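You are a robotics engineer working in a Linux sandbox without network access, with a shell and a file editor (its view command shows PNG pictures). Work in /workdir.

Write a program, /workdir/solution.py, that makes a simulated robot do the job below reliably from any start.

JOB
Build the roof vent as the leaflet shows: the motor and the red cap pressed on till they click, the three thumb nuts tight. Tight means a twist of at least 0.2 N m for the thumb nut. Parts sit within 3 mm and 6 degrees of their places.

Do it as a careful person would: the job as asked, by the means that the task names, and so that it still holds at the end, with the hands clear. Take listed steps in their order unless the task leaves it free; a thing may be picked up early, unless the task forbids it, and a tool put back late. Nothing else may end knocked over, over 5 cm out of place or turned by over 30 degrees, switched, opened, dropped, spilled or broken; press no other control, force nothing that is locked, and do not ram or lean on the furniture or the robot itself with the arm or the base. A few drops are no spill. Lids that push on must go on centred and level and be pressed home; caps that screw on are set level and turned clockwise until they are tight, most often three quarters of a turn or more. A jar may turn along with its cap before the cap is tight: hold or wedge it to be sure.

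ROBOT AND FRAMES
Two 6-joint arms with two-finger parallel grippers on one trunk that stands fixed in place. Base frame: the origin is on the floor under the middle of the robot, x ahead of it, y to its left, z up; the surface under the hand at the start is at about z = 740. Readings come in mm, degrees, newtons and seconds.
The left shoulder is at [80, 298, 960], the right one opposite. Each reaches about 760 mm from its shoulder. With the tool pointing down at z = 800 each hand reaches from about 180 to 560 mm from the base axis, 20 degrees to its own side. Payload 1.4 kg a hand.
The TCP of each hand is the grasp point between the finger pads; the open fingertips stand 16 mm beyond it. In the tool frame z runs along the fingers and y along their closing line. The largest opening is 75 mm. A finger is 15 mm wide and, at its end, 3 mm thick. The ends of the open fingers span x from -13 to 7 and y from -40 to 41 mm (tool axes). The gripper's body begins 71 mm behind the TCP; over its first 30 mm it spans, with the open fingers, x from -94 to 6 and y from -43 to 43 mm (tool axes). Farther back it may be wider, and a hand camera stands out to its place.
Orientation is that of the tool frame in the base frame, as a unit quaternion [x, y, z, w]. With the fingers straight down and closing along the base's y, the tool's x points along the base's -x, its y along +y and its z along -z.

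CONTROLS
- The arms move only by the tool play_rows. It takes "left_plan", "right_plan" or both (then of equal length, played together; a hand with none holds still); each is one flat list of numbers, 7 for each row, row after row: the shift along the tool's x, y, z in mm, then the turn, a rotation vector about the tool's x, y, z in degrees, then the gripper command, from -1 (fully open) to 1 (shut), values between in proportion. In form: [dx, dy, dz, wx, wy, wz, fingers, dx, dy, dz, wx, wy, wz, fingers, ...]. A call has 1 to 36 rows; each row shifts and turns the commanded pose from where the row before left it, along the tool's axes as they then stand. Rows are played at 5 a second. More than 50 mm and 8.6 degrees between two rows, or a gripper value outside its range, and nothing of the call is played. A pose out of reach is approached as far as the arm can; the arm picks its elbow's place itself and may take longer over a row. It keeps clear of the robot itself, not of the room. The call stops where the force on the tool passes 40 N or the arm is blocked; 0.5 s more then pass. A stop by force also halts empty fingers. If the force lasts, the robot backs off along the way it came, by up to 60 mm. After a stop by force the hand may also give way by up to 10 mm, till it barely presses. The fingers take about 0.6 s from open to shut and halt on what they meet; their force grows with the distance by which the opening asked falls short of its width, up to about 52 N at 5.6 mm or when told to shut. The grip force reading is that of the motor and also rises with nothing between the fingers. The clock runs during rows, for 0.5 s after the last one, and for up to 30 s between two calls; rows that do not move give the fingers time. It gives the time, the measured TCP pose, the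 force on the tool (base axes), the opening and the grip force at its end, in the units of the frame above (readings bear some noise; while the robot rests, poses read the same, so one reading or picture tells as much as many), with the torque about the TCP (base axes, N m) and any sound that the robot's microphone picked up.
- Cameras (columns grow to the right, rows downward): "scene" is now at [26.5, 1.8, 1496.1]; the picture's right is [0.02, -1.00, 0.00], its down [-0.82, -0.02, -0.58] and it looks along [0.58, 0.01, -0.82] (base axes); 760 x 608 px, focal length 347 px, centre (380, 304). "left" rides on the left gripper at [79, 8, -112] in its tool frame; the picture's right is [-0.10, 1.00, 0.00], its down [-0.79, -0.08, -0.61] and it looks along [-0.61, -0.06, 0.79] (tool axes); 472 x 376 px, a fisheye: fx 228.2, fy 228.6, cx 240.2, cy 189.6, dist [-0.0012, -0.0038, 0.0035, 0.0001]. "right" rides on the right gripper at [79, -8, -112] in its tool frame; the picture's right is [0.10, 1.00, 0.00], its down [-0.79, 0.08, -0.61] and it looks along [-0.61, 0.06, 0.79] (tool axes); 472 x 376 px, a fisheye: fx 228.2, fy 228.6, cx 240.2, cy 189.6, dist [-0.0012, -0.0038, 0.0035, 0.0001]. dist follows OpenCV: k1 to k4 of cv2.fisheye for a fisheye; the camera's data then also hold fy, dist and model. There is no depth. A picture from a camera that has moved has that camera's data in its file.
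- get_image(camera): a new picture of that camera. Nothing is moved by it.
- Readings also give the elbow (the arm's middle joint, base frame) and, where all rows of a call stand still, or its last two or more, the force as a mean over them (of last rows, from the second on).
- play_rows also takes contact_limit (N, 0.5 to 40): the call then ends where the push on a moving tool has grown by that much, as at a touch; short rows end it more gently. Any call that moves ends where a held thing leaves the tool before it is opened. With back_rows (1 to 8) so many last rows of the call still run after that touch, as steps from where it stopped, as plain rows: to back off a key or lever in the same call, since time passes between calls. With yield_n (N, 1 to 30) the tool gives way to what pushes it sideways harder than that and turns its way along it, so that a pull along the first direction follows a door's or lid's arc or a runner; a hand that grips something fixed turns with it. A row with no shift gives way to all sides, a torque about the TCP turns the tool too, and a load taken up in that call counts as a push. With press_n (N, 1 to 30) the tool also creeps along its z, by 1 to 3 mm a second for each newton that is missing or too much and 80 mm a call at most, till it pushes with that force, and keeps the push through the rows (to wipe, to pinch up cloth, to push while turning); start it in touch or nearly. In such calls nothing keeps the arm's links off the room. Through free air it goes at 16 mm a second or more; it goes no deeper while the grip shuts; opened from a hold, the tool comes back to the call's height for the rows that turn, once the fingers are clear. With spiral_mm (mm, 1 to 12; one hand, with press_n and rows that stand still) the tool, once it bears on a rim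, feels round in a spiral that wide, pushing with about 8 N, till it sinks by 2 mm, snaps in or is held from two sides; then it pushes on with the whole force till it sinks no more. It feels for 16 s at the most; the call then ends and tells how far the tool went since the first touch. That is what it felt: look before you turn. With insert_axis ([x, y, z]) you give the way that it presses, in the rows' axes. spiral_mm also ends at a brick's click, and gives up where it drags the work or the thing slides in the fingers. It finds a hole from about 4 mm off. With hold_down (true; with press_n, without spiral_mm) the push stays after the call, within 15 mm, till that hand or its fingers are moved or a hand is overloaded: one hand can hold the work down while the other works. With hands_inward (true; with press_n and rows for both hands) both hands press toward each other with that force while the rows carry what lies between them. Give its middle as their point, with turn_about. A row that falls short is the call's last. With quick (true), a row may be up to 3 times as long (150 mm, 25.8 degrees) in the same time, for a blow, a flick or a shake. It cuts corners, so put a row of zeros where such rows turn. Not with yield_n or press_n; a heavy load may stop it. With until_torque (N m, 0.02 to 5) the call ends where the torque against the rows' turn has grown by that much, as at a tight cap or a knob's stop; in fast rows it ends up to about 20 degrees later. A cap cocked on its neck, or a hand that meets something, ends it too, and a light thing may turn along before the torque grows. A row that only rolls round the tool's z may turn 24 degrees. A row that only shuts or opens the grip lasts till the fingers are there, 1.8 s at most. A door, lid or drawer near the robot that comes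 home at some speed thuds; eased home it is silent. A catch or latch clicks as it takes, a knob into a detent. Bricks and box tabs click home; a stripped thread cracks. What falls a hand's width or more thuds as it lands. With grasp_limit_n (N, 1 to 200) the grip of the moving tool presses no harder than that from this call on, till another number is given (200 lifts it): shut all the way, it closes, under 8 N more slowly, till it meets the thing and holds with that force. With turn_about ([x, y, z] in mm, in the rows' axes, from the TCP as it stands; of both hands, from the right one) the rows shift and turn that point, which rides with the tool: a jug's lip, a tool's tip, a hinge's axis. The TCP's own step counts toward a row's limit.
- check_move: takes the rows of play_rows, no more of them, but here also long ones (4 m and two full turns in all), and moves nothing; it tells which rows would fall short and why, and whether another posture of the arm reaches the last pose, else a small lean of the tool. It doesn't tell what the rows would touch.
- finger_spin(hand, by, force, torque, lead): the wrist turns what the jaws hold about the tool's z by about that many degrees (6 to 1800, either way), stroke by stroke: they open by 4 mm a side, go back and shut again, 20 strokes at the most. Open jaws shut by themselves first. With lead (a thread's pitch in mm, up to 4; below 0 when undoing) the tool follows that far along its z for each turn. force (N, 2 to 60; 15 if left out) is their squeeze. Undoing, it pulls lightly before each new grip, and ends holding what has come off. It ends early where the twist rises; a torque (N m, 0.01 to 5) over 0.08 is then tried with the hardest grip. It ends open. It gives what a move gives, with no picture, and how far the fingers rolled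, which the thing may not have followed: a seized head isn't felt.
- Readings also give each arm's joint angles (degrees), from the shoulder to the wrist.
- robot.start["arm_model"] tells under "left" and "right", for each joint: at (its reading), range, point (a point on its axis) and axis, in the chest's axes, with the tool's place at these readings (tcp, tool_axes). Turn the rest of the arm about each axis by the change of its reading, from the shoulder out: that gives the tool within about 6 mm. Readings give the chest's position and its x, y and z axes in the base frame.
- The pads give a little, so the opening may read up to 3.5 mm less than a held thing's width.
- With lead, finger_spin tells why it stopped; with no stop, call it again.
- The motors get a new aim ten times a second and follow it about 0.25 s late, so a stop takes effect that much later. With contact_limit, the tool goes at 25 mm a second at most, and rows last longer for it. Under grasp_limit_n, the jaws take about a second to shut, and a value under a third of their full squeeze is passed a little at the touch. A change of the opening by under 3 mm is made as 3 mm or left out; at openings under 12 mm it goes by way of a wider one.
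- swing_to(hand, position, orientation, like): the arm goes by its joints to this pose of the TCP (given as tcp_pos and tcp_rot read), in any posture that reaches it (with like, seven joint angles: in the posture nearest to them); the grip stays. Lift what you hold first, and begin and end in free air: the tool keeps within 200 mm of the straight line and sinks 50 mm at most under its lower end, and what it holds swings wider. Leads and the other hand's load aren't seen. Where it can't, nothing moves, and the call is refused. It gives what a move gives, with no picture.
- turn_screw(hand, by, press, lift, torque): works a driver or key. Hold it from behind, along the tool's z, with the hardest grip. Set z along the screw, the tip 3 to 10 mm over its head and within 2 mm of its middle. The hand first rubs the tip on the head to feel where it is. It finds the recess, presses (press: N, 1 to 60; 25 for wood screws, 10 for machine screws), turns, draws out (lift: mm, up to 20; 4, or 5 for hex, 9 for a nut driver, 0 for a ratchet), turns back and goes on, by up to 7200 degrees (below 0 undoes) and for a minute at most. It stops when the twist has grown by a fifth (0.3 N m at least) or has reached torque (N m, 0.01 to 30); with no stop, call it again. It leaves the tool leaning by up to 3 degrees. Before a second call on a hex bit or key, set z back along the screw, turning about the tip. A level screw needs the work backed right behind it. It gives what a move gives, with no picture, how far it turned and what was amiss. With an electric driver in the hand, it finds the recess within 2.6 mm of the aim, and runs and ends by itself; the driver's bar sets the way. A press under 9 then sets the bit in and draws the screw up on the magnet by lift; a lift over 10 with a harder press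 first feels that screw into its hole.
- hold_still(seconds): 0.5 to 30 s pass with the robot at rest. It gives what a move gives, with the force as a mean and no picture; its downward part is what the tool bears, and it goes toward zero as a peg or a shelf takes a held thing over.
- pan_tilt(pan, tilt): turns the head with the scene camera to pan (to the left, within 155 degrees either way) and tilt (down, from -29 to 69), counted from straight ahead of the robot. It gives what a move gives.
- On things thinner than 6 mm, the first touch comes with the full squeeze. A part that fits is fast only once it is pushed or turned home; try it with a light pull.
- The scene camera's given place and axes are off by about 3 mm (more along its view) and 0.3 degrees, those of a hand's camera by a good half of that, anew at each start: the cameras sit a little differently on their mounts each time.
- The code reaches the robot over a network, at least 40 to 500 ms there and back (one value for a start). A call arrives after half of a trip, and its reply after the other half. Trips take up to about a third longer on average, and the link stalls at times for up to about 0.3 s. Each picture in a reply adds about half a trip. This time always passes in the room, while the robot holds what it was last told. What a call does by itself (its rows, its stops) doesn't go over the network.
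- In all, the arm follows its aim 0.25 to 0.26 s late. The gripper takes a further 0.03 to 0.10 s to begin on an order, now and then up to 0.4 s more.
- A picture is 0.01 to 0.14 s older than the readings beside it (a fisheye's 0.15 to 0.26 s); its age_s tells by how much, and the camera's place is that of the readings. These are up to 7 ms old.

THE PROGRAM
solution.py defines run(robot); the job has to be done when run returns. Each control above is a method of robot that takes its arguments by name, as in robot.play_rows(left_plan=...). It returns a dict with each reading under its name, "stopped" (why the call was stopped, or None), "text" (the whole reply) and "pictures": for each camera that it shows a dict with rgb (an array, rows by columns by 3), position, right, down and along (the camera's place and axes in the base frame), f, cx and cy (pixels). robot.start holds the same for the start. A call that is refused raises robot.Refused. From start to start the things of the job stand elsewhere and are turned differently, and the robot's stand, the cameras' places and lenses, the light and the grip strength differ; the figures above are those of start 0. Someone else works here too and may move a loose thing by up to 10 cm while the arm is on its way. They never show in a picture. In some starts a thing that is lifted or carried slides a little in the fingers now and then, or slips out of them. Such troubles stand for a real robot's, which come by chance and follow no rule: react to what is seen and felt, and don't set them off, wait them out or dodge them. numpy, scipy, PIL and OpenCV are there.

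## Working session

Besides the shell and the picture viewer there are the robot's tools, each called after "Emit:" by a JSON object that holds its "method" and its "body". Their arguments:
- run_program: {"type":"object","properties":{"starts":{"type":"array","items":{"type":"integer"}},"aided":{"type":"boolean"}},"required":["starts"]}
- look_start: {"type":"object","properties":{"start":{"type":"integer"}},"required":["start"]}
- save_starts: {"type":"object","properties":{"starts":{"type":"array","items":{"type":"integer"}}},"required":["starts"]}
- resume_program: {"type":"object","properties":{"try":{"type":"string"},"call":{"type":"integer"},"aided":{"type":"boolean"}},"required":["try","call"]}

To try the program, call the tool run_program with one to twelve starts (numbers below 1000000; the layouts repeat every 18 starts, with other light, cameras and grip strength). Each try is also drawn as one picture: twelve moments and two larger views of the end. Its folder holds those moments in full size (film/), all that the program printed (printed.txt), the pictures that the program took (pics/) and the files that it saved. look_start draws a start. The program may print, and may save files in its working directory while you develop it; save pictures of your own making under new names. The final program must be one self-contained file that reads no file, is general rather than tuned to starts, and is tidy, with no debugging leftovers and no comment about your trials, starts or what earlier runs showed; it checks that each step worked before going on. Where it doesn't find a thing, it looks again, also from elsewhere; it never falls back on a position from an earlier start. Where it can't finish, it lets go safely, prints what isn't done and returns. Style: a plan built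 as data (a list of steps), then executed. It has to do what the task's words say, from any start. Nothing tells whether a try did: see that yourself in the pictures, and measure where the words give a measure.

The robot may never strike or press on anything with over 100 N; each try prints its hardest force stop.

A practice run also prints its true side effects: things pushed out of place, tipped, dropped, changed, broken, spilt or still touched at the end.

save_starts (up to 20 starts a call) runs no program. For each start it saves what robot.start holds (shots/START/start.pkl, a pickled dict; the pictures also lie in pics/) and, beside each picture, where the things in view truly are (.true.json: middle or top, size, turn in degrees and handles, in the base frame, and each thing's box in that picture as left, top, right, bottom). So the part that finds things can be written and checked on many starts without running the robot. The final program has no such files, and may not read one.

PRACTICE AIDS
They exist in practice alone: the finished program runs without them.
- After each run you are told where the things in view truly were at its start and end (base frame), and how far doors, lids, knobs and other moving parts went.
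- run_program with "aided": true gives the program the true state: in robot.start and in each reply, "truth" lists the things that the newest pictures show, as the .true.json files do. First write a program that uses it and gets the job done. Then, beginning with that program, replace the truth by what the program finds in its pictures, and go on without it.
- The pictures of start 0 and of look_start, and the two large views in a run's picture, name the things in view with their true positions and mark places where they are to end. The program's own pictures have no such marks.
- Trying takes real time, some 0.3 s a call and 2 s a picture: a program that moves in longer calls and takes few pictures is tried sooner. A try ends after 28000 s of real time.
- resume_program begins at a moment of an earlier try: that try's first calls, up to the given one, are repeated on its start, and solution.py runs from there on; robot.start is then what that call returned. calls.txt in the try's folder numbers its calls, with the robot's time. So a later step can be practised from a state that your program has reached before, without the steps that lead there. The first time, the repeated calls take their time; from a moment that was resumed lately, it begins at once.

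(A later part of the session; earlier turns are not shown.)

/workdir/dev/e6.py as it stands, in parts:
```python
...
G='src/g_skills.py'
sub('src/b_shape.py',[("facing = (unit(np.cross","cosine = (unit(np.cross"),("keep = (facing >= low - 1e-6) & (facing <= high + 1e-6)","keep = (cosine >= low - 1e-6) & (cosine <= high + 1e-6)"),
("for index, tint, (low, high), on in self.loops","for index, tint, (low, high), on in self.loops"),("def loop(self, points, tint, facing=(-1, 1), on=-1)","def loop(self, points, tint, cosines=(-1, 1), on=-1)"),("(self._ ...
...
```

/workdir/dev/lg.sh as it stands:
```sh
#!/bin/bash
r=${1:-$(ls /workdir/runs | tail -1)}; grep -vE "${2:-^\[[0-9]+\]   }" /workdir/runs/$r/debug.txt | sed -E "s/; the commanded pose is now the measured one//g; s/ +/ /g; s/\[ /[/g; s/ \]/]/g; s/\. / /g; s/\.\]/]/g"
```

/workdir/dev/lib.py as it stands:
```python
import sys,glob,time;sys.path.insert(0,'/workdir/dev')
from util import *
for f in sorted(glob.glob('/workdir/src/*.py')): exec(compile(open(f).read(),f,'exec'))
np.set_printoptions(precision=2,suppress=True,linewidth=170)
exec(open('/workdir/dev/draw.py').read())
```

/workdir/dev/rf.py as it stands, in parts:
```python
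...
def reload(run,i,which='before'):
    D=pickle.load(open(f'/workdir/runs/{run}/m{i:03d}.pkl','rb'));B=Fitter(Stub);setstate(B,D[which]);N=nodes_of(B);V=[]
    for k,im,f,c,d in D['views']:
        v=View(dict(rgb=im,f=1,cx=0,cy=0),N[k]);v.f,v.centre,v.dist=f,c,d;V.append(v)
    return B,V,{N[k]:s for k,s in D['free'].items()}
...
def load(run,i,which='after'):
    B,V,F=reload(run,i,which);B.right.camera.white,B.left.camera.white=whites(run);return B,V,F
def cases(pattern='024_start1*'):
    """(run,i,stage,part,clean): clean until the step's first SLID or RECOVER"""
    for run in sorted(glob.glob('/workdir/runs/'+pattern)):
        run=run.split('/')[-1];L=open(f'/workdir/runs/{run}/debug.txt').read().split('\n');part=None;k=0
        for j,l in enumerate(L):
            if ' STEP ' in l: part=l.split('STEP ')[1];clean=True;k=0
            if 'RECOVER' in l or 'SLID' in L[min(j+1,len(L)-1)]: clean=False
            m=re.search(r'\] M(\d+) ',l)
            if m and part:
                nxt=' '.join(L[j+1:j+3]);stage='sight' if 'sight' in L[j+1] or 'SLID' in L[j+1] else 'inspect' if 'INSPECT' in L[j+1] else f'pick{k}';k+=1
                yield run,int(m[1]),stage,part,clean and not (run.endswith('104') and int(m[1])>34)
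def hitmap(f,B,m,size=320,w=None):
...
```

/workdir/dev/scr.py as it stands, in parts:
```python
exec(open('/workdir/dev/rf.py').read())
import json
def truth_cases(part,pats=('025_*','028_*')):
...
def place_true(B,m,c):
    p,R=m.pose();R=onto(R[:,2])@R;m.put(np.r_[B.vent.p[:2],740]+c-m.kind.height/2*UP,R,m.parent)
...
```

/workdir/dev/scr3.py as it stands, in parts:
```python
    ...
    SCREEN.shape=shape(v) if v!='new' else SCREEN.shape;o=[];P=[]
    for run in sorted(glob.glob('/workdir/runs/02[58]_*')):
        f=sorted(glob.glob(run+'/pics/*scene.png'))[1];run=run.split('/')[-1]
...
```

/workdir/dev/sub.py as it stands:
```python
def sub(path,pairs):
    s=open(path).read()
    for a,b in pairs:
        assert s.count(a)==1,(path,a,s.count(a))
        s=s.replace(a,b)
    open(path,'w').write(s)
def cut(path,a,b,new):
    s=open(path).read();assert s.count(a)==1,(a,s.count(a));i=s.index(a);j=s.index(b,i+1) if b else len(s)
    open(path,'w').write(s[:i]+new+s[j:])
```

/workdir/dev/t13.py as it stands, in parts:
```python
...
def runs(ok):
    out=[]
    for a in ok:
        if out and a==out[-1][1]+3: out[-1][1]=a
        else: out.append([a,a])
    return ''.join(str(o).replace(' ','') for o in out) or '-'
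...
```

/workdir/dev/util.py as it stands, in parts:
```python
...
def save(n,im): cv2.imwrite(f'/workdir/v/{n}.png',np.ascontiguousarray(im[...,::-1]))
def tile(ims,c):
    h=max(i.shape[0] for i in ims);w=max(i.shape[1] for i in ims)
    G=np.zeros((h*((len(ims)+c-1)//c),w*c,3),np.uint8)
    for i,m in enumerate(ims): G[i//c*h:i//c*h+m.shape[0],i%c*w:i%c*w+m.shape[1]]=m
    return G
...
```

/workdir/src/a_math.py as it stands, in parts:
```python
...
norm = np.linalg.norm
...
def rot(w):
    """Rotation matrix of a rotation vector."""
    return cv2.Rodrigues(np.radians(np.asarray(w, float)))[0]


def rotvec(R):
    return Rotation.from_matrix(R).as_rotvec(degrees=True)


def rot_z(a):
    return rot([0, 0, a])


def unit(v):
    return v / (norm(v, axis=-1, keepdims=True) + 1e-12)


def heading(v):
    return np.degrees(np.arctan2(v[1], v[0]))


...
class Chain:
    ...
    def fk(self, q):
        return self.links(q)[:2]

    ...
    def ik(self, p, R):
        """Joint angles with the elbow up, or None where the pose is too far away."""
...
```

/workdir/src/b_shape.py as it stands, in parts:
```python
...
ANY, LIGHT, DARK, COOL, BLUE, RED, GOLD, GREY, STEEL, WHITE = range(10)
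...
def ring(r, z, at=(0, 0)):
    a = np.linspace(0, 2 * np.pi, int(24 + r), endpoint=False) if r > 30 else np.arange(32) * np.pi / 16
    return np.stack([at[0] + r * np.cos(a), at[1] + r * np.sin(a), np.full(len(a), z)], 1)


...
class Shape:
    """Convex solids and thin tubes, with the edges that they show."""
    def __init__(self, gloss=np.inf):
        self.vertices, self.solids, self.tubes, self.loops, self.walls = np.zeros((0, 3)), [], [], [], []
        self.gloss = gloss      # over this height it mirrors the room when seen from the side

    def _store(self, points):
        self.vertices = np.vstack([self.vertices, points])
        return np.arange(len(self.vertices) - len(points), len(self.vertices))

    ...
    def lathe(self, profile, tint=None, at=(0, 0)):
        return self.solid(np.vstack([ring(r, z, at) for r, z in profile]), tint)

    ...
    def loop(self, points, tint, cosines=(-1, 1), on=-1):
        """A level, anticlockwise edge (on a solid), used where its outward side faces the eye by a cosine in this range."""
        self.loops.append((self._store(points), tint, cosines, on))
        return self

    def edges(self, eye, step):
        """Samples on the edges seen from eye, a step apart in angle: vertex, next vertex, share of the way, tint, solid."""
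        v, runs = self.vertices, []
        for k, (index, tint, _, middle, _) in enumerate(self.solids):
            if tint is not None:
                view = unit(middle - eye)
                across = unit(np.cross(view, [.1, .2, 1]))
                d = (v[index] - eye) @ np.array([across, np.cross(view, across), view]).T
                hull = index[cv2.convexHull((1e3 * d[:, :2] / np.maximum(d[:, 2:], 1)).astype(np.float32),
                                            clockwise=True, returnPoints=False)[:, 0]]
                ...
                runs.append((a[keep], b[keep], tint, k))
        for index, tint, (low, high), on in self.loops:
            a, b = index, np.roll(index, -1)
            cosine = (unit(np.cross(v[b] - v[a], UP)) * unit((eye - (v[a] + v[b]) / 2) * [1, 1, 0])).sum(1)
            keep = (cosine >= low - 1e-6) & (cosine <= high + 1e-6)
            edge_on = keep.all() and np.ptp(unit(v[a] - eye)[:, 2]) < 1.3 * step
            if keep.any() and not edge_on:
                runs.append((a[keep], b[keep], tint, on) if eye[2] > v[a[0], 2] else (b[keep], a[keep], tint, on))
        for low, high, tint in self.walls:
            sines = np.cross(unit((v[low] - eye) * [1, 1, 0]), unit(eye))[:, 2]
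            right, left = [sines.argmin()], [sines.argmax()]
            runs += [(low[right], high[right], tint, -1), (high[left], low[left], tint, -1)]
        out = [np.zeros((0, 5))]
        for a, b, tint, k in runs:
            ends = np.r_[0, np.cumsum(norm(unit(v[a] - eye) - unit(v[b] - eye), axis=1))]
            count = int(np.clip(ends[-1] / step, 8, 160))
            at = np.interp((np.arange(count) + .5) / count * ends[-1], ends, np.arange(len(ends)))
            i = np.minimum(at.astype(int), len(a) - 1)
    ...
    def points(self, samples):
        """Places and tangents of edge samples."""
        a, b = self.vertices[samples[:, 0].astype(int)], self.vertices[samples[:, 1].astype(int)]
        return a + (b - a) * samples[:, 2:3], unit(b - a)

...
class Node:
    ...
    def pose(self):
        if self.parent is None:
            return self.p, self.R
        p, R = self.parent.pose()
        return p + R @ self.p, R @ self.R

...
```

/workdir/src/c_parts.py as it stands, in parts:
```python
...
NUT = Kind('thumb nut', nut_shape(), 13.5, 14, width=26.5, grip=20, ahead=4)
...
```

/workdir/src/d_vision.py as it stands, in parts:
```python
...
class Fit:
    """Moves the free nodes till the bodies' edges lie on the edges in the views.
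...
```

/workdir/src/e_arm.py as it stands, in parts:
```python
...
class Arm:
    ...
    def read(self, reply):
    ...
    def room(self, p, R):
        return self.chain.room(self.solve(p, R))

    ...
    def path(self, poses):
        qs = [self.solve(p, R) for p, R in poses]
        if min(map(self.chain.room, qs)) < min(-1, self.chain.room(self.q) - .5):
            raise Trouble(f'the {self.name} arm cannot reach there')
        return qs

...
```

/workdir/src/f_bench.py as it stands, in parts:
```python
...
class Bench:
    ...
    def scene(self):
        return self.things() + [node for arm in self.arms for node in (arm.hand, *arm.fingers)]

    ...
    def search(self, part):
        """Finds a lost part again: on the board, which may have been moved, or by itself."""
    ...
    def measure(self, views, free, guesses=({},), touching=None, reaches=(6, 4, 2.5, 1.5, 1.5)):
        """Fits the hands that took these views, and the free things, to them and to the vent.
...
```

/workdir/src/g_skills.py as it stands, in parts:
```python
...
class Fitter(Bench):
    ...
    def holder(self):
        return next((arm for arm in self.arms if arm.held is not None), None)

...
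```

```bash
cd /workdir && dev/lg.sh 028_start132 '  pulse' | awk '/^\[1288\]/{p=1} p&&n++<32' | cut -c1-230; echo; dev/lg.sh 028_start135 '  pulse' | awk '/STEP nut 0/{p=1} p&&n++<50' | tail -36| cut -c1-200
```

```text
[1288] M240 l[-0.2 0.1 -0.2][0.1 0 -0.1] r[-0.2 -0 0][-0 0 -0] nut 2[0.2 -0.2 -0.5][-0 -0 0] 0.61/44 vent 0.96/160 g1
[1288] sight foot [-0.2 -0.5 123.4] ax [-0.01 0] F [0 1 0] gap 25.9 TRUE [538 -67 131] y-107 t8 f121
[1288] align foot [-0.2 -0.5 123.4] ax [-0.01 0] F [0 1 0] gap 25.9 
[1289] dip[7.6] foot [-0.6 -0.8 119.2] ax [-0.01 -0] F [-1 1 0] gap 25.9 
[1290] wiggle[] foot [0.7 -0.8 115.8] ax [-0.01 -0.01] F [-4 3 5] gap 25.9 
[1292] M241 l[0.3 0.8 0.5][-0.3 -0.3 -0.1] r[-0.1 0 0.2][0 0 -0] nut 2[0.6 -0.4 0.4][-0 -0 0] 0.45/47 vent 0.99/159 g3
[1292] sight foot [0.9 -0.5 115.6] ax [-0.02 -0] F [-4 3 5] gap 25.9 TRUE [541 -67 123] y-106 t0 f116
[1292] stroke l 55 [(11, 58, 1), (-73, 58, 1)]
[1293] thread foot [-28.5 16.5 54.4] ax [0.14 -0.09] F [0 -2 -7] gap 25.9 
[1294] !! play_rows stopped in row 4 (left hand): the arm was blocked []
[1294] jaws (38.5,) gap 38.8 grip 0.0 F [4 -2 -1]
[1300] M242 l[-0.3 -0.6 1.2][-0.2 -0 -0.1] r[0 0 0.3][0 -0 0] nut 2[0.1 -0.1 0.3][0.1 0.1 -0] 0.08/53 vent 0.93/122 g2
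[1300] INSPECT nut 2 False [0.1 116.6] seat 110.3 TRUE [540 -67 123] y-158 t0 f116
[1300] RECOVER nut 2 Lost('the thumb nut does not show at its seat') ['carry_out', 'install']
[1300] SNAP rec1300 t 2175.5
[1302] jaws (51.5,) gap 51.1 grip 0.2 F [3 -1 2]
[1303] !! play_rows stopped in row 16 (left hand): the arm was blocked []
[1303] RECOVER nut 2 Trouble('the left arm was stopped (stopped in row 16 (left hand): the arm was blocked)') ['carry_out', 'recover', 'overlook', 'travel', 'move', 'play']
[1303] SNAP rec1303 t 2184.2
[1305] !! play_rows stopped in row 3 (left hand): the arm was blocked []
[1305] jaws (63.1,) gap 63.0 grip 0.1 F [-2 1 0]
[1307] move l to [531 93 905] err [-2.5 0.4 -3.4] eq [0 -0.1 0.7 -0.3 0 0.1] F [-1 -1 -1] gap 63.0
[1308] move r to [531 -98 904] err [2.6 -0.4 -2.4] eq [0.1 0.6 -0.5 0.1 0.5 -0.5] F [-1 0 0] gap 74.9
[1310] M243 l[0.9 0.1 1.5][0 -0.3 0] r[-0.3 -0 0.6][-0 0 -0] nut 2[0.2 -0.1 -0.5][0.1 -0.6 -0.1] 0.65/37 vent 0.90/332 g2
[1310] INSPECT nut 2 True [0.2 115.8] seat 110.3 TRUE [541 -67 123] y-154 t0 f116
[1310] stroke r 65 [(73, 50, 1), (-23, 50, 1)]
[1311] move l to [240 450 999] err [-0.6 -0.3 -1.9] eq [-0.1 -1.4 1.8 -1.7 -0.1 0.1] F [-1 0 -2] gap 63.0
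[1312] move r to [544 -68 875] err [3.7 0.1 0.2] eq [-0.1 0.4 -0.4 -0.7 0.3 -0.6] F [1 1 1] gap 38.1
[1314] M244 r[-0.2 -0.2 0.6][-0.1 -0 -0] nut 2[0 0 -0.3][0 0 0] 0.79/33 vent 0.84/171 
[1316] trim True 2 [0.8 -1 -0.1] [-1.4 0.3 -0.3]
[1317] STROKE None gap 25.2 grip 34.3 T 0.06 F [-6 -4 1] z 135.6 nut 115.5 TRUE [541 -67 123] y111 t0 f115 t 2220.3
[1319] M245 r[-0.6 0.4 -0][-0.1 0.1 0] nut 2[0 0 -0][0 0 0] 0.63/35 vent 0.93/171 

[274] move l to [420 204 795] err [-0.6 0.2 -3.2] eq [0 0.8 -0.1 -0.3 0 -0.1] F [0 0 -2] gap 25.8
[275] move r to [240 -450 1000] err [1.1 -0.8 0.9] eq [-0.1 0.2 -0.4 0.1 -0.3 -0.3] F [0 0 0] gap 43.9
[276] move l to [658 1 896] err [-2.7 2.6 -9.6] eq [-0.1 0.4 0.5 0.4 -0.3 -0] F [0 0 -1] gap 25.8
[277] move r to [561 -142 944] err [-0.1 -1.4 0.1] eq [-0.1 -0.1 0.1 0.1 0.1 -0.1] F [-2 0 -1] gap 75.0
[279] M71 l[1 1.8 -1][0.1 -0 0.2] r[0.4 -0.4 -0.2][-0 -0 -0.1] nut 0[0.8 0.2 1.1][0 -0 -0] 0.35/40 vent 0.95/169 g2
[279] sight foot [-1.6 4.7 125.2] ax [0.02 -0.01] F [0 1 0] gap 25.8 TRUE [654 4 135] y-74 t1 f127
[279] present foot [-1.6 4.7 125.2] ax [0.02 -0.01] F [0 1 0] gap 25.8 
[287] trim False 8 [-1.5 0.5 -3.3] [-0.4 0.5 -1.4]
[289] M72 l[0.1 0 0.2][0 -0 0] r[0.2 0.1 0][0 -0 -0] nut 0[0.7 -0.3 0.8][-0 -0 0] 0.44/36 vent 0.95/165 g2
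[289] sight foot [-1.1 0.1 117.7] ax [0.01 0.01] F [-2 1 0] gap 25.8 TRUE [655 0 128] y-79 t4 f119
[289] align foot [-1.1 0.1 117.7] ax [0.01 0.01] F [-2 1 0] gap 25.8 
[290] dip[1.9] foot [-1.3 0.3 116.9] ax [0.01 0.01] F [0 -1 0] gap 25.8 
[291] wiggle[] foot [-0.6 1.3 110.6] ax [0.02 0] F [1 -2 6] gap 25.5 
[293] M73 l[0.2 -1.2 2.1][0.1 -0 0.2] r[-0.2 0.1 -0.2][0 0 0] nut 0[-1.2 -0.4 0.4][-0 -0 0] 0.40/35 vent 0.96/159 g3
[293] sight foot [0.5 -0.5 113.5] ax [0.02 0] F [1 -2 6] gap 25.5 TRUE [656 0 123] y-82 t0 f116
[293] stroke l 43 [(7, 53, 1), (-62, 53, 1)]
[294] thread foot [19.3 -6.3 141.1] ax [-0.08 0.04] F [-3 0 1] gap 25.3 
[295] jaws (38.5,) gap 38.4 grip 0.1 F [-12 6 -2]
[299] M74 l[-2.3 -0.1 -3.9][0.1 0.9 0.1] r[0.1 0.1 -0][-0 -0 0] nut 0[0.8 -0.3 -1.4][-0.3 -0.1 -0] 0.28/53 vent 0.92/168 g2
[299] INSPECT nut 0 False [0.8 114.9] seat 110.3 TRUE [656 0 123] y-135 t0 f116
[299] RECOVER nut 0 Lost('the thumb nut does not show at its seat') ['carry_out', 'install']
[299] SNAP rec299 t 558.2
[300] jaws (50.4,) gap 50.4 grip 0.1 F [-2 1 -2]
[301] move l to [531 95 907] err [6.8 -2.4 9.7] eq [-0 -0 -1.5 0.1 -0.2 0.1] F [2 0 1] gap 50.4
[302] move r to [530 -95 905] err [0.6 -0.2 -1.1] eq [-0.1 0.4 -0.4 0.3 -0.2 -0.1] F [-2 0 -1] gap 75.0
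[304] M75 l[0.3 0 1.1][0.1 -0.2 -0.1] r[0.3 0.2 0.7][-0 -0.1 -0] nut 0[0.2 -0.5 -1.3][0.5 -0.1 0] 0.59/32 vent 0.93/348 g2
[304] INSPECT nut 0 True [0.5 115] seat 110.3 TRUE [656 0 123] y-135 t0 f116
[304] stroke l 43 [(7, 53, 1), (-62, 53, 1)]
[305] move r to [240 -450 1000] err [0.2 0.7 -0.5] eq [0.2 -0.1 0.2 -0.1 -0 0.1] F [-1 0 0] gap 75.0
[306] move l to [660 4 874] err [-2.1 1.4 -3.4] eq [-0 -0.1 0.7 0.1 0 -0] F [-4 1 0] gap 38.4
[308] M76 l[0.1 1.8 -0.6][-0 0.2 0.1] nut 0[0 0 0][0 0 0] 0.00/0 vent 0.00/0 
[309] trim True 1 [1.5 -1.6 -0.1] [-0.1 -1.1 0.1]
[310] STROKE None gap 25.5 grip 50.0 T 0.08 F [-6 0 1] z 142.5 nut 115.0 TRUE [656 0 123] y154 t0 f116 t 589.6
[312] M77 l[0.4 1.3 -0.4][-0.1 0.1 0.1] nut 0[0 0 0][0 0 0] 0.00/0 vent 0.00/0 
[314] trim True 2 [0.9 1.3 -1.9] [0.5 -0.1 0.2]
[315] STROKE None gap 25.8 grip 49.6 T 0.09 F [-7 1 -1] z 134.4 nut 114.8 TRUE [656 0 123] y85 t0 f115 t 600.3
```

```bash
cd /workdir && cat > dev/cl.py <<'E'
import pickle,numpy as np,sys
exec(open('/workdir/src/a_math.py').read())
np.set_printoptions(precision=1,suppress=True,linewidth=200)
run,h,a,b=sys.argv[1],sys.argv[2],int(sys.argv[3]),int(sys.argv[4])
L=pickle.load(open(f'/workdir/runs/{run}/calls.pkl','rb'))
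for n,name,k,r in L:
    if a<=n<=b and h+'_tcp_pos' in r:
        print(n,name,r['t'],np.array(r[h+'_joint angles']),r[h+'_tcp_pos'],r[h+'_contact_force'],r[h+'_torque'],r[h+'_finger_gap'], {a:(b if 'plan' not in a else len(b)//7) for a,b in k.items() if name=='play_rows'},(r['stopped'] or '')[:50])
E
python dev/cl.py 028_start132 left 1289 1307; echo; python dev/cl.py 028_start135 left 290 301; grep -h "\] thread foot" runs/02[58]_*/debug.txt | tr -s ' ' | cut -c1-90 | awk '{print}' | head -80
```

```text
1289 play_rows 2157.2 [ 39.2  58.2   0.   51.6  32.  106.5  12.4] [554.7, -54.5, 860.7] [-1.1, 1.1, 0.0] [0.0, 0.07, -0.01] 25.9 {'left_plan': 7} 
1290 play_rows 2162.1 [ 39.3  58.6   0.   51.6  31.5 107.   12.3] [555.9, -54.7, 857.1] [-4.4, 3.3, 5.3] [-0.07, -0.04, -0.01] 25.9 {'left_plan': 21} 
1293 play_rows 2170.8 [ 30.1  75.7   0.   26.8  56.5  60.1 -34.9] [528.8, -42.0, 802.6] [0.1, -1.6, -6.8] [0.1, 0.32, 0.06] 25.9 {'left_plan': 22} 
1294 play_rows 2172.8 [ 30.   78.6   0.   23.3  58.9  59.7 -35.2] [524.9, -40.1, 790.8] [4.1, -2.2, -0.6] [0.06, 0.03, -0.03] 38.8 {'left_plan': 4, 'grasp_limit_n': 200} stopped in row 4 (left hand): the arm was blocked;
1296 hold_still 2174.1 [ 30.   77.4   0.   22.   52.6  60.  -35.3] [554.4, -55.6, 816.7] [6.7, -3.6, 2.8] [0.01, 0.01, 0.07] 39.2 {} 
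1298 hold_still 2175.5 [ 30.   75.6   0.   21.1  46.8  60.  -35.7] [579.2, -70.0, 849.4] [7.7, -5.3, 5.4] [-0.09, 0.05, 0.06] 39.5 {} 
1301 swing_to 2178.4 [ 30.   78.6   0.   18.   49.8  59.9 -35.4] [572.5, -66.1, 830.9] [3.1, -1.1, -0.4] [0.04, 0.15, -0.02] 39.2 {} 
1302 play_rows 2179.8 [ 30.   76.9   0.   18.5  45.5  60.1 -35.5] [588.0, -74.9, 854.5] [3.2, -1.4, 2.0] [0.0, -0.02, 0.02] 51.1 {'left_plan': 3, 'grasp_limit_n': 200} 
1303 play_rows 2184.2 [ 15.6  34.    0.   86.3  23.6  57.6 -36. ] [538.4, 96.9, 901.7] [-3.8, -0.2, -0.6] [0.02, -0.02, 0.03] 51.1 {'left_plan': 16} stopped in row 16 (left hand): the arm was blocked
1304 swing_to 2185.1 [ 15.5  33.6   0.   87.3  22.3  57.6 -36. ] [538.4, 97.0, 901.6] [-3.4, 1.2, -1.0] [-0.04, -0.05, -0.02] 51.1 {} 
1305 play_rows 2187.0 [ 15.6  33.4   0.   88.9  22.6  57.6 -36. ] [530.0, 99.0, 892.6] [-2.4, 1.0, 0.4] [0.0, -0.01, 0.01] 63.0 {'left_plan': 3, 'grasp_limit_n': 200} stopped in row 3 (left hand): the arm was blocked;
1306 swing_to 2187.9 [ 15.6  33.4   0.   90.2  22.6  57.6 -36. ] [523.6, 100.8, 885.6] [-2.5, 0.2, -1.3] [0.02, 0.01, 0.02] 63.0 {} 
1307 play_rows 2189.9 [ 15.5  37.1   0.   83.8  27.1  57.6 -36. ] [534.2, 98.7, 883.6] [-0.8, -0.9, -1.1] [0.01, -0.05, 0.0] 63.0 {'left_plan': 6} 

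290 play_rows 541.6 [ 30.3  56.8   0.   55.4  12.5 103.6  12.4] [646.4, -7.7, 896.8] [0.3, -0.6, 0.5] [-0.02, -0.02, -0.01] 25.8 {'left_plan': 7} 
291 play_rows 546.5 [ 30.2  57.5   0.   55.4  12.1 103.5  12.3] [647.3, -6.7, 890.4] [1.1, -1.6, 6.2] [0.06, 0.08, 0.06] 25.5 {'left_plan': 21} 
294 play_rows 555.5 [ 20.5  68.5   0.   29.2  28.   56.5 -28.8] [667.2, -6.2, 920.7] [-3.2, 0.2, 1.2] [-0.1, 0.24, 0.08] 25.3 {'left_plan': 20} 
295 play_rows 556.9 [ 20.6  68.5   0.   28.9  29.1  56.6 -29.1] [665.2, -5.7, 920.1] [-12.3, 5.5, -1.8] [-0.06, -0.04, -0.01] 38.4 {'left_plan': 3, 'grasp_limit_n': 200} 
297 hold_still 558.2 [ 20.6  68.7   0.   29.5  29.4  56.6 -29.1] [662.8, -5.0, 912.2] [-16.3, 5.5, -2.0] [0.01, -0.04, -0.01] 38.4 {} 
300 play_rows 561.2 [ 20.6  69.8   0.   27.3  30.6  56.6 -29.1] [663.4, -5.3, 912.0] [-2.1, 0.6, -1.6] [-0.03, 0.01, 0.01] 50.4 {'left_plan': 3, 'grasp_limit_n': 200} 
301 play_rows 564.9 [ 16.3  25.5   0.   98.4   8.8  56.6 -32.3] [530.5, 87.3, 931.4] [2.0, -0.4, 1.0] [0.0, 0.05, 0.02] 50.4 {'left_plan': 15} 
[288] thread foot [ 1.4 1.4 113.7] ax [-0.06 0.08] F [-4 1 0] gap 25.2 
[488] thread foot [ 0.6 1. 113.8] ax [-0.01 0.07] F [-6 0 0] gap 25.6 
[613] thread foot [ 2. 0.8 115. ] ax [0. 0.08] F [-4 3 0] gap 25.9 
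[264] thread foot [ 6. -0.5 123.2] ax [-0. -0.01] F [-6 2 0] gap 25.3 
[477] thread foot [ -0.5 2.5 114.2] ax [ 0.01 -0.03] F [-5 1 0] gap 25.3 
[617] thread foot [ 0.8 0.6 114. ] ax [ 0. -0.01] F [-7 2 -1] gap 25.6 
[314] thread foot [ 9.3 -0.6 125.7] ax [-0.03 -0. ] F [-5 0 0] gap 25.8 
[547] thread foot [ -0.2 2.1 113.5] ax [ 0.01 -0.06] F [-6 1 0] gap 25.5 
[664] thread foot [ 1.5 2. 114.4] ax [-0. -0.04] F [-6 2 -2] gap 25.5 
[330] thread foot [ -0.3 1.1 113.5] ax [ 0.01 -0.01] F [1 0 1] gap 25.8 
[593] thread foot [ -0.4 1.2 114.4] ax [ 0.01 -0.05] F [-6 1 -2] gap 25.5 
[734] thread foot [ 1.5 1.8 114.6] ax [ 0.02 -0.03] F [-9 4 -1] gap 25.3 
[312] thread foot [ 0.6 1.2 112.5] ax [-0.02 0.02] F [-4 1 1] gap 25.2 
[483] thread foot [ 0.3 2.2 113.8] ax [ 0.01 -0.04] F [-5 0 -1] gap 25.7 
[604] thread foot [ 2.7 0.9 114.1] ax [-0.01 -0.02] F [-4 2 0] gap 26.0 
[328] thread foot [ 1.2 1.1 112.5] ax [-0. 0.] F [-7 2 0] gap 25.4 
[647] thread foot [ -0.1 2. 113.6] ax [ 0.02 -0.03] F [-5 0 0] gap 25.1 
[763] thread foot [ 2.3 0.4 113.8] ax [ 0. -0.03] F [-7 3 -2] gap 25.7 
[284] thread foot [ 2.3 0.7 113.3] ax [ 0.01 -0.01] F [-3 0 0] gap 25.2 
[443] thread foot [ -0.2 1.3 113.9] ax [ 0.01 -0.04] F [-4 1 -1] gap 25.2 
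[573] thread foot [ 0.8 0.9 114.8] ax [ 0. -0.01] F [-7 3 -2] gap 25.2 
[301] thread foot [ 0.1 3.1 113.1] ax [ 0. -0.01] F [-8 2 0] gap 25.3 
[600] thread foot [ 0.9 2.4 114.5] ax [ 0. -0.03] F [-4 -1 0] gap 25.3 
[727] thread foot [ 1.3 1.7 113.6] ax [ 0.01 -0.03] F [-7 3 -1] gap 25.4 
[839] thread foot [ -1.2 2.4 114. ] ax [-0.07 -0. ] F [-8 -5 1] gap 25.2 
[1152] thread foot [ 1.1 1.5 114.9] ax [0. 0.] F [-6 1 -1] gap 25.2 
[1293] thread foot [-28.5 16.5 54.4] ax [ 0.14 -0.09] F [ 0 -2 -7] gap 25.9 
[276] thread foot [ 0.2 2.5 113. ] ax [ 0.03 -0.03] F [-3 0 0] gap 25.8 
[666] thread foot [ 0.7 2.3 114.5] ax [ 0. -0.01] F [-4 0 0] gap 25.5 
[880] thread foot [ 2.1 0.8 114.4] ax [ 0.01 -0.03] F [-1 0 0] gap 25.5 
[287] thread foot [ 4.7 0. 112.5] ax [ 0. -0.] F [ 2 -2 1] gap 25.4 
[475] thread foot [ 0.5 1.4 113.3] ax [ 0. -0.02] F [-6 1 -1] gap 25.9 
[583] thread foot [ 3. 2. 114.] ax [ 0. -0.01] F [-8 3 -1] gap 25.2 
[294] thread foot [ 19.3 -6.3 141.1] ax [-0.08 0.04] F [-3 0 1] gap 25.3 
```

```bash
cd /workdir && cat > dev/t1.py <<'E'
exec(open('/workdir/dev/rf.py').read())
def stretch(ch,p,R):
    wrist = p - 44 * R[:, 0] - 166.3 * R[:, 2] - [*ch.points[0, :2], 960];M=rot_z(-heading(wrist))@R;pitch=np.arctan2(-M[2,2],M[0,2])
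    return 264+np.hypot(245,60)-np.hypot(norm(wrist[:2])-20-74*np.cos(pitch),wrist[2]+74*np.sin(pitch))
for run in sorted(glob.glob('/workdir/runs/02[58]_*')):
    C=pickle.load(open(run+'/calls.pkl','rb'));C={c[0]:c for c in C};L=open(run+'/debug.txt').read().split('\n');o=[]
    for j,l in enumerate(L):
        if '] M' in l: mi=int(re.search(r'\] M(\d+)',l)[1])
        if '] thread foot' in l:
            n=int(l[1:l.index(']')]);foot=np.array(re.search(r'foot \[([^\]]*)',l)[1].split(),float)
            B,V,F=reload(run.split('/')[-1],mi,'after');A=B.holder();k=C[n][2][A.name+'_plan'];p,R=A.aim
            for row in np.reshape(k,(-1,7)): p=p+R@row[:3];R=R@rot(row[3:6])
            q=A.chain.ik(p,R);r=np.delete(C[n][3][A.name+'_joint angles'],2)
            o.append(f"{A.name[0]} cmd {q[2]:.0f} got {r[2]:.0f} st {stretch(A.chain,p,R):.1f}/{stretch(A.chain,*A.pose(q)):.1f} dz {foot[2]-114:.0f}")
    if o: print(run[-3:],int(run[-3:])%18,' | '.join(o),'pitch',rotvec(A.chain.fk(q)[1].T@A.pose(q)[1])[1].round(1))
E
python dev/t1.py
```

```text
112 4 l cmd 36 got 40 st 9.8/3.1 dz -0 | l cmd 75 got 76 st 71.8/66.4 dz -0 | l cmd 43 got 43 st 16.6/10.7 dz 1 pitch 0.8
124 16 l cmd 26 got 25 st 2.9/-1.8 dz 9 | l cmd 79 got 80 st 80.5/76.3 dz 0 | l cmd 56 got 57 st 34.9/31.5 dz 0 pitch 1.8
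125 17 l cmd 26 got 27 st 3.2/-1.4 dz 12 | l cmd 78 got 78 st 78.1/74.2 dz -0 | l cmd 48 got 49 st 23.2/19.7 dz 0 pitch 2.7
126 0 l cmd 26 got 30 st 2.8/-2.9 dz -0 | l cmd 75 got 77 st 72.5/66.4 dz 0 | l cmd 39 got 38 st 12.5/7.3 dz 1 pitch -0.9
128 2 l cmd 44 got 46 st 17.7/12.3 dz -2 | l cmd 77 got 77 st 75.5/71.8 dz -0 | l cmd 40 got 41 st 13.2/7.8 dz 0 pitch 2.1
129 3 l cmd 37 got 40 st 11.0/13.1 dz -2 | l cmd 70 got 72 st 61.8/65.0 dz -0 | l cmd 31 got 32 st 6.0/6.8 dz -0 pitch -1.5
130 4 l cmd 28 got 30 st 4.1/6.8 dz -1 | l cmd 77 got 78 st 76.3/80.8 dz -0 | l cmd 54 got 56 st 32.0/35.9 dz 1 pitch 0.9
131 5 l cmd 33 got 34 st 7.2/0.3 dz -1 | l cmd 77 got 78 st 76.2/69.1 dz 0 | l cmd 41 got 41 st 14.3/6.7 dz -0 pitch 0.5
132 6 r cmd 41 got 42 st 14.7/13.0 dz 0 | l cmd 60 got 62 st 41.9/71.6 dz 1 | l cmd 26 got 27 st 3.0/31.2 dz -60 pitch -5.2
133 7 l cmd 28 got 25 st 4.1/6.8 dz -1 | l cmd 76 got 78 st 75.4/77.4 dz 0 | l cmd 40 got 42 st 13.9/15.2 dz 0 pitch 1.0
134 8 l cmd 30 got 27 st 4.9/-6.0 dz -2 | l cmd 80 got 81 st 84.4/74.6 dz -1 | l cmd 50 got 51 st 24.9/15.2 dz 0 pitch 2.8
135 9 l cmd 29 got 29 st 4.8/-15.5 dz 27 pitch 4.3
```

```bash
cd /workdir && cat dev/x6.py | head -20; grep -E "M[0-9]+ .*nut 0" runs/028_start133/debug.txt | awk -F'nut 0' '{print $1}' | cut -d' ' -f2 | tail -3 | tr '\n' ' '; grep -B1 -E "^\[(537|569)\] RECOVER" runs/028_start133/debug.txt | grep " M" | tr -s ' '; grep -h INSPECT.nut -B1 runs/028_*/debug.txt | grep -oE "nut [0-9]\[.*\] [0-9.]+/[0-9]+" | awk '{print $NF}' | sort | tr '\n' ' '
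```

```text
exec(open('/workdir/dev/rf.py').read())
run,i,name=sys.argv[1],int(sys.argv[2]),sys.argv[3]
B,V,F=reload(run,i,'after');m=B.parts[name]
f=Fit(V,[m],B.scene(),{m:(.1,)*6},(1.5,))
save('a',tile(hitmap(f,B,m,640),2))
M147 M148 M149 [537] M128 l[1.2 1.8 0.4][ 0.2 -0.2 0.2] nut 0[0. 0. 0.1][0. 0. 0.] 0.14/28 vent 0.82/17 
[569] M135 l[1.3 1.5 0.4][ 0.1 -0.2 0.4] nut 0[0. 0. 0.3][0. 0. 0.] 0.17/30 vent 0.81/16 
0.08/53 0.12/26 0.28/53 0.33/12 0.38/26 0.42/26 0.44/25 0.49/41 0.49/49 0.52/25 0.52/46 0.53/45 0.54/24 0.54/24 0.54/24 0.57/42 0.59/32 0.60/43 0.60/47 0.61/49 0.62/42 0.65/37 0.65/48 0.66/44 0.67/24 0.68/47 0.70/43 0.71/21 0.71/48 0.72/46 0.72/46 0.73/49 0.74/46 0.74/47 0.77/43 0.77/43 0.78/49 0.79/42 0.79/47 0.79/47 0.80/41 0.80/46 0.80/49 0.82/45 0.84/43 0.89/44 0.91/43 
```

```bash
cd /workdir && cat > dev/t1.py <<'E'
exec(open('/workdir/dev/rf.py').read())
ims=[]
for run,i,name in [('028_start135',71,'nut 0'),('028_start135',72,'nut 0'),('028_start135',75,'nut 0'),('028_start133',128,'nut 0'),('028_start133',135,'nut 0'),('028_start131',68,'nut 0'),('028_start131',173,'nut 2')]:
    B,V,F=reload(run,i,'after');m=B.parts[name]
    f=Fit(V,[m],B.scene(),{m:(.1,)*6},(1.5,));ims+=hitmap(f,B,m,340)
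save('a',tile(ims,4))
E
python dev/t1.py
```

```text
(no output)
```

View /workdir/v/a.png

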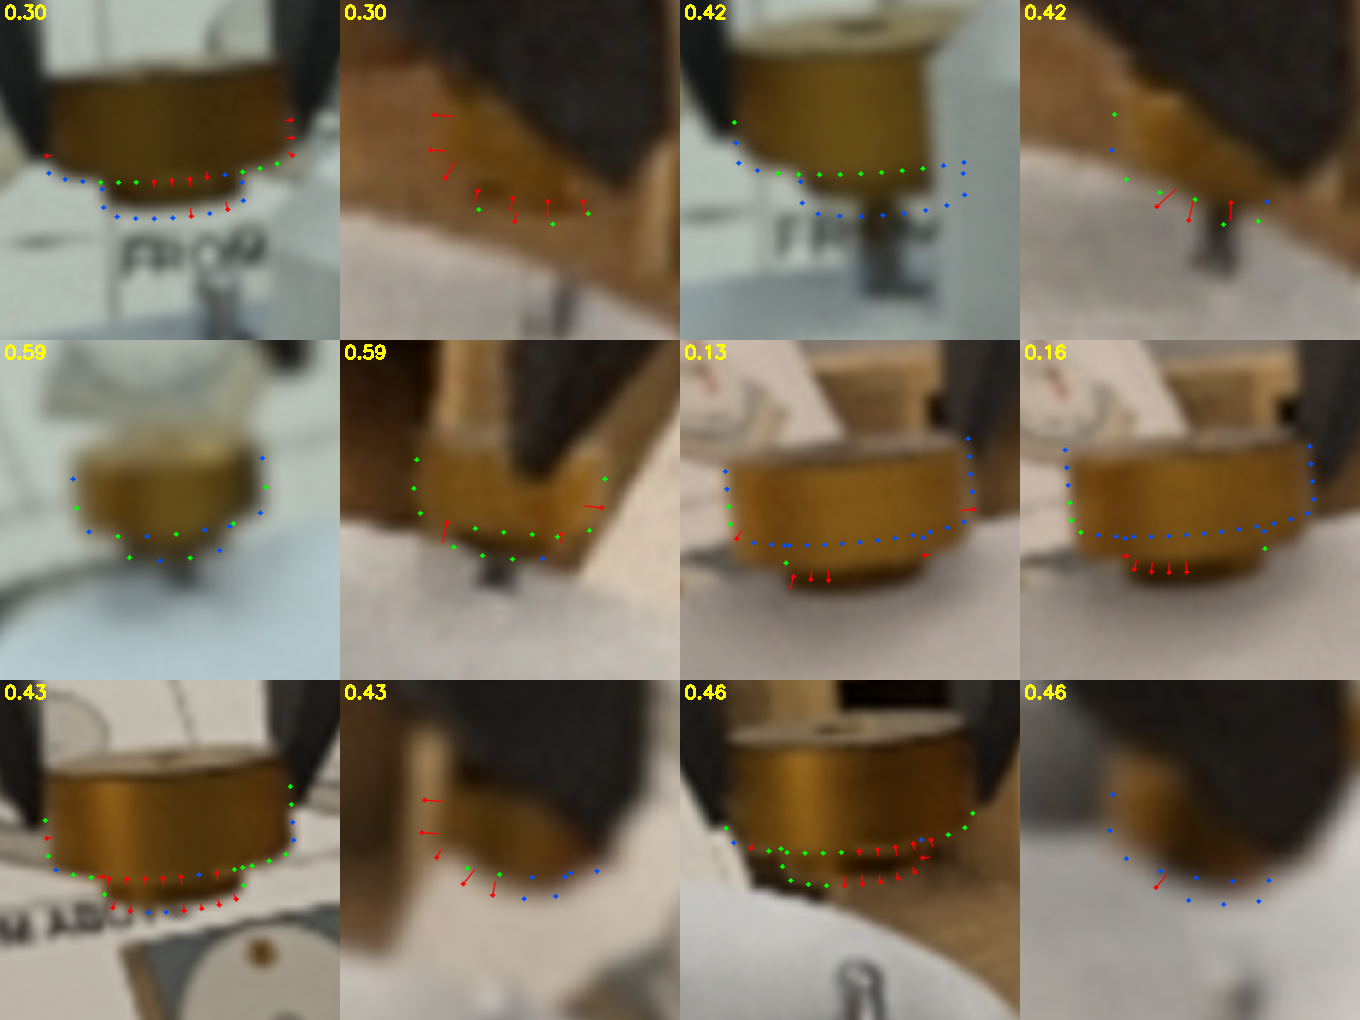

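```bash
cd /workdir && python - <<'E'
import sys;sys.path.insert(0,'dev')
from sub import *
sub('src/b_shape.py',[
("self.vertices, self.solids, self.tubes, self.loops, self.walls = np.zeros((0, 3)), [], [], [], []","self.vertices = np.zeros((0, 3))\n        self.solids, self.tubes, self.loops, self.walls, self.brows = [], [], [], [], []"),
('''    def edges(self, eye, step):
''','''    def brow(self, r, z, tint):
        """The near upper edge of a cylinder's wall; from the side, it stands in for a top that mirrors the room."""
        self.brows.append((self._store(ring(r, z)), tint))
        return self

    def edges(self, eye, step):
'''),
('''        for low, high, tint in self.walls:
''','''        for index, tint in self.brows:
            near = unit(v[index] * [1, 1, 0]) @ unit((eye - v[index]).mean(0) * [1, 1, 0]) > .35
            if unit(v[index].mean(0) - eye)[2] >= -.3:
                runs.append((np.roll(index, -1)[near], index[near], tint, 0))
        for low, high, tint in self.walls:
''')])
E
cat > dev/nut2.py <<'E'
exec(open('/workdir/dev/scr.py').read().split("if __name__")[0])
def shape(v):
    nut = Shape(gloss=13).lathe([(13.3, 4.8), (13.3, 13.3), (12.7, 14)], GOLD)
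    nut.lathe([(7.6, 0), (7.6, 5.5)], GOLD).loop(ring(2.9, 14), DARK)
    if v!='old': nut.brow(13.1,float(v),GOLD)
    return nut
cs=[c for c in truth_cases('nut') if c[4]<=2]
for v in sys.argv[1:]:
    NUT.shape=shape(v);E=[];rng=np.random.default_rng(0);S=[];ims=[]
    for run,i,step,c,t,touch in cs:
        B,V,F=load(run,i);m=B.parts[step]
        if touch: continue
        place_true(B,m,c);p0=m.pose()[0]
        m.p=m.p+rng.normal(0,1,3)*[1.5,.3,1.5];R0=m.R
        for _ in range(2):
            m.R=R0;f=B.measure(V,{m:(1.5,.8,1.5,.3,.3,.3)})
        E.append(m.pose()[0]-p0);S.append(f.share[m])
        if len(E)%7==0: ims+=hitmap(f,B,m,230)
    E=np.array(E);r=norm(E[:,:2],axis=1);print(v,len(E),'mean',E.mean(0),'sd',E.std(0),'lat pct',np.percentile(r,[50,90,100]),'z',np.percentile(abs(E[:,2]),[50,90,100]),'share',np.percentile(S,[0,10,50]),flush=True)
    save('n'+v,tile(ims,6))
E
python dev/nut2.py old 13.3 & python dev/nut2.py 13.7 14.1; wait
```

```text
13.7 83 mean [ 0.28 -0.06 -0.39] sd [0.98 0.69 0.71] lat pct [0.86 1.93 4.71] z [0.44 1.32 2.56] share [0.25 0.4  0.51]
old 83 mean [ 0.69 -0.2  -1.11] sd [0.9  0.6  0.68] lat pct [0.93 1.96 3.21] z [1.   1.96 3.44] share [0.31 0.52 0.68]
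13.3 83 mean [ 0.52 -0.18 -0.48] sd [0.87 0.63 0.69] lat pct [0.92 1.89 3.22] z [0.61 1.27 2.32] share [0.3  0.4  0.56]
14.1 83 mean [ 0.24  0.   -0.4 ] sd [0.86 0.61 0.62] lat pct [0.8  1.52 4.25] z [0.43 1.24 2.35] share [0.29 0.53 0.62]
```

View /workdir/v/n14.1.png

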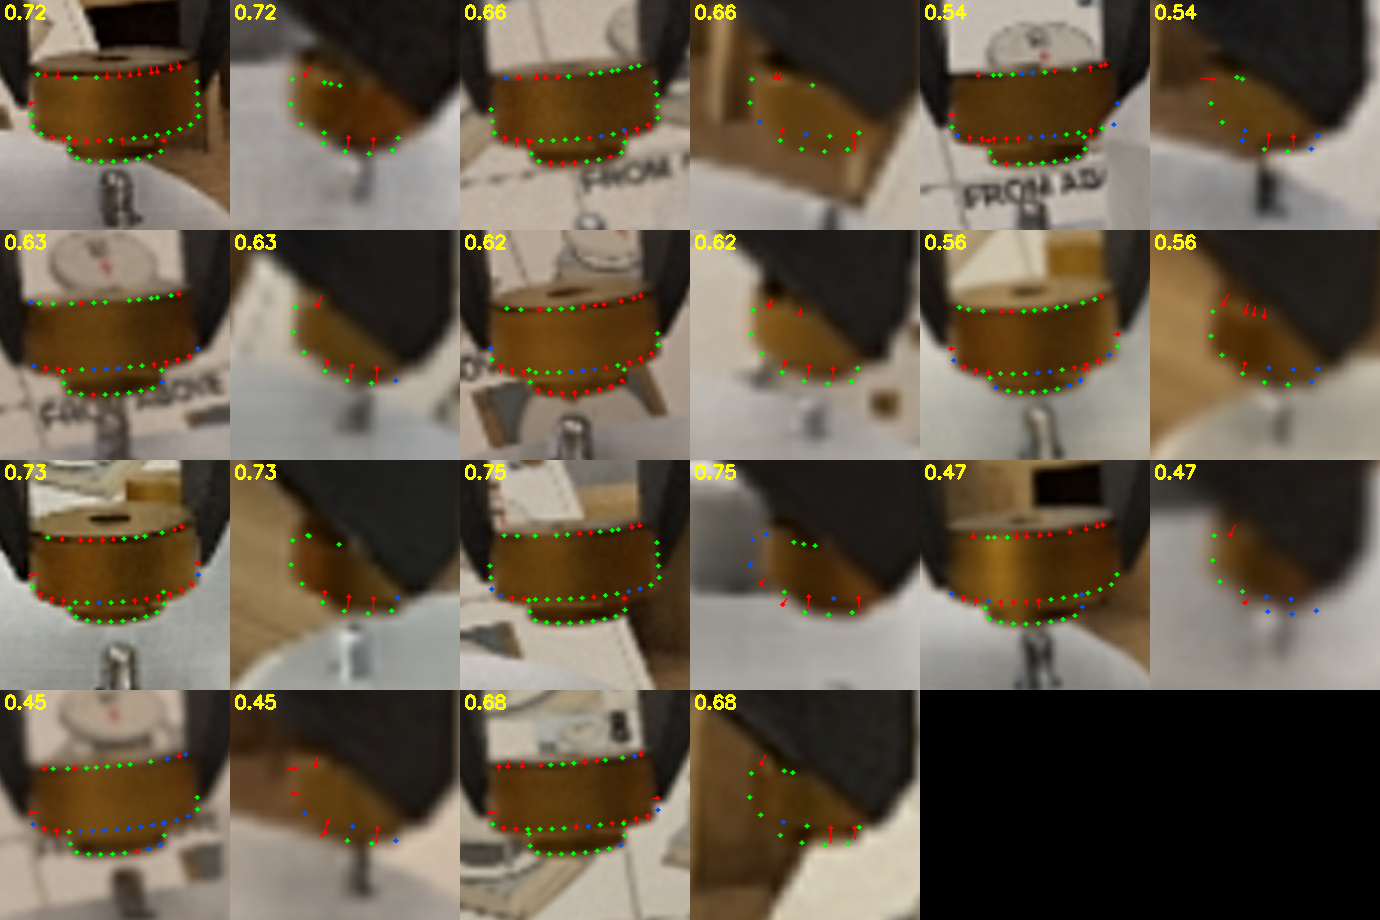

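```bash
cd /workdir && python - <<'E'
import sys;sys.path.insert(0,'dev')
from sub import *
sub('dev/nut2.py',[("    nut = Shape(gloss=13).lathe([(13.3, 4.8),","    v,low,r=map(float,v.split(','))\n    nut = Shape(gloss=13).lathe([(13.3, low),"),("(7.6, 5.5)]","(7.6, low+.7)]"),("if v!='old': nut.brow(13.1,float(v),GOLD)","nut.brow(r,v,GOLD)")])
E
python dev/nut2.py 14.5,4.8,13.1 14.1,5.4,13.1 14.2,5.2,12.7 & python dev/nut2.py 14.5,5.4,13.1 14.9,5.4,13.1 14.4,5.8,13.1; wait
```

```text
14.5,4.8,13.1 83 mean [ 0.41 -0.09 -0.63] sd [0.79 0.58 0.59] lat pct [0.87 1.49 3.25] z [0.57 1.37 2.49] share [0.36 0.56 0.67]
14.5,5.4,13.1 83 mean [ 0.4  -0.11 -0.61] sd [0.8  0.6  0.58] lat pct [0.92 1.48 3.35] z [0.54 1.37 2.47] share [0.35 0.51 0.58]
14.1,5.4,13.1 83 mean [ 0.24 -0.03 -0.34] sd [0.84 0.61 0.6 ] lat pct [0.84 1.46 3.83] z [0.44 1.15 2.16] share [0.27 0.47 0.54]
14.9,5.4,13.1 83 mean [ 0.6  -0.17 -0.89] sd [0.85 0.63 0.59] lat pct [0.9  1.76 4.34] z [0.79 1.55 2.75] share [0.3  0.53 0.63]
14.2,5.2,12.7 83 mean [ 0.29 -0.04 -0.49] sd [0.83 0.59 0.57] lat pct [0.85 1.49 3.81] z [0.48 1.31 2.16] share [0.34 0.5  0.59]
14.4,5.8,13.1 83 mean [ 0.31 -0.07 -0.41] sd [0.79 0.62 1.01] lat pct [0.88 1.45 3.84] z [0.51 1.31 7.07] share [0.25 0.48 0.56]
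```

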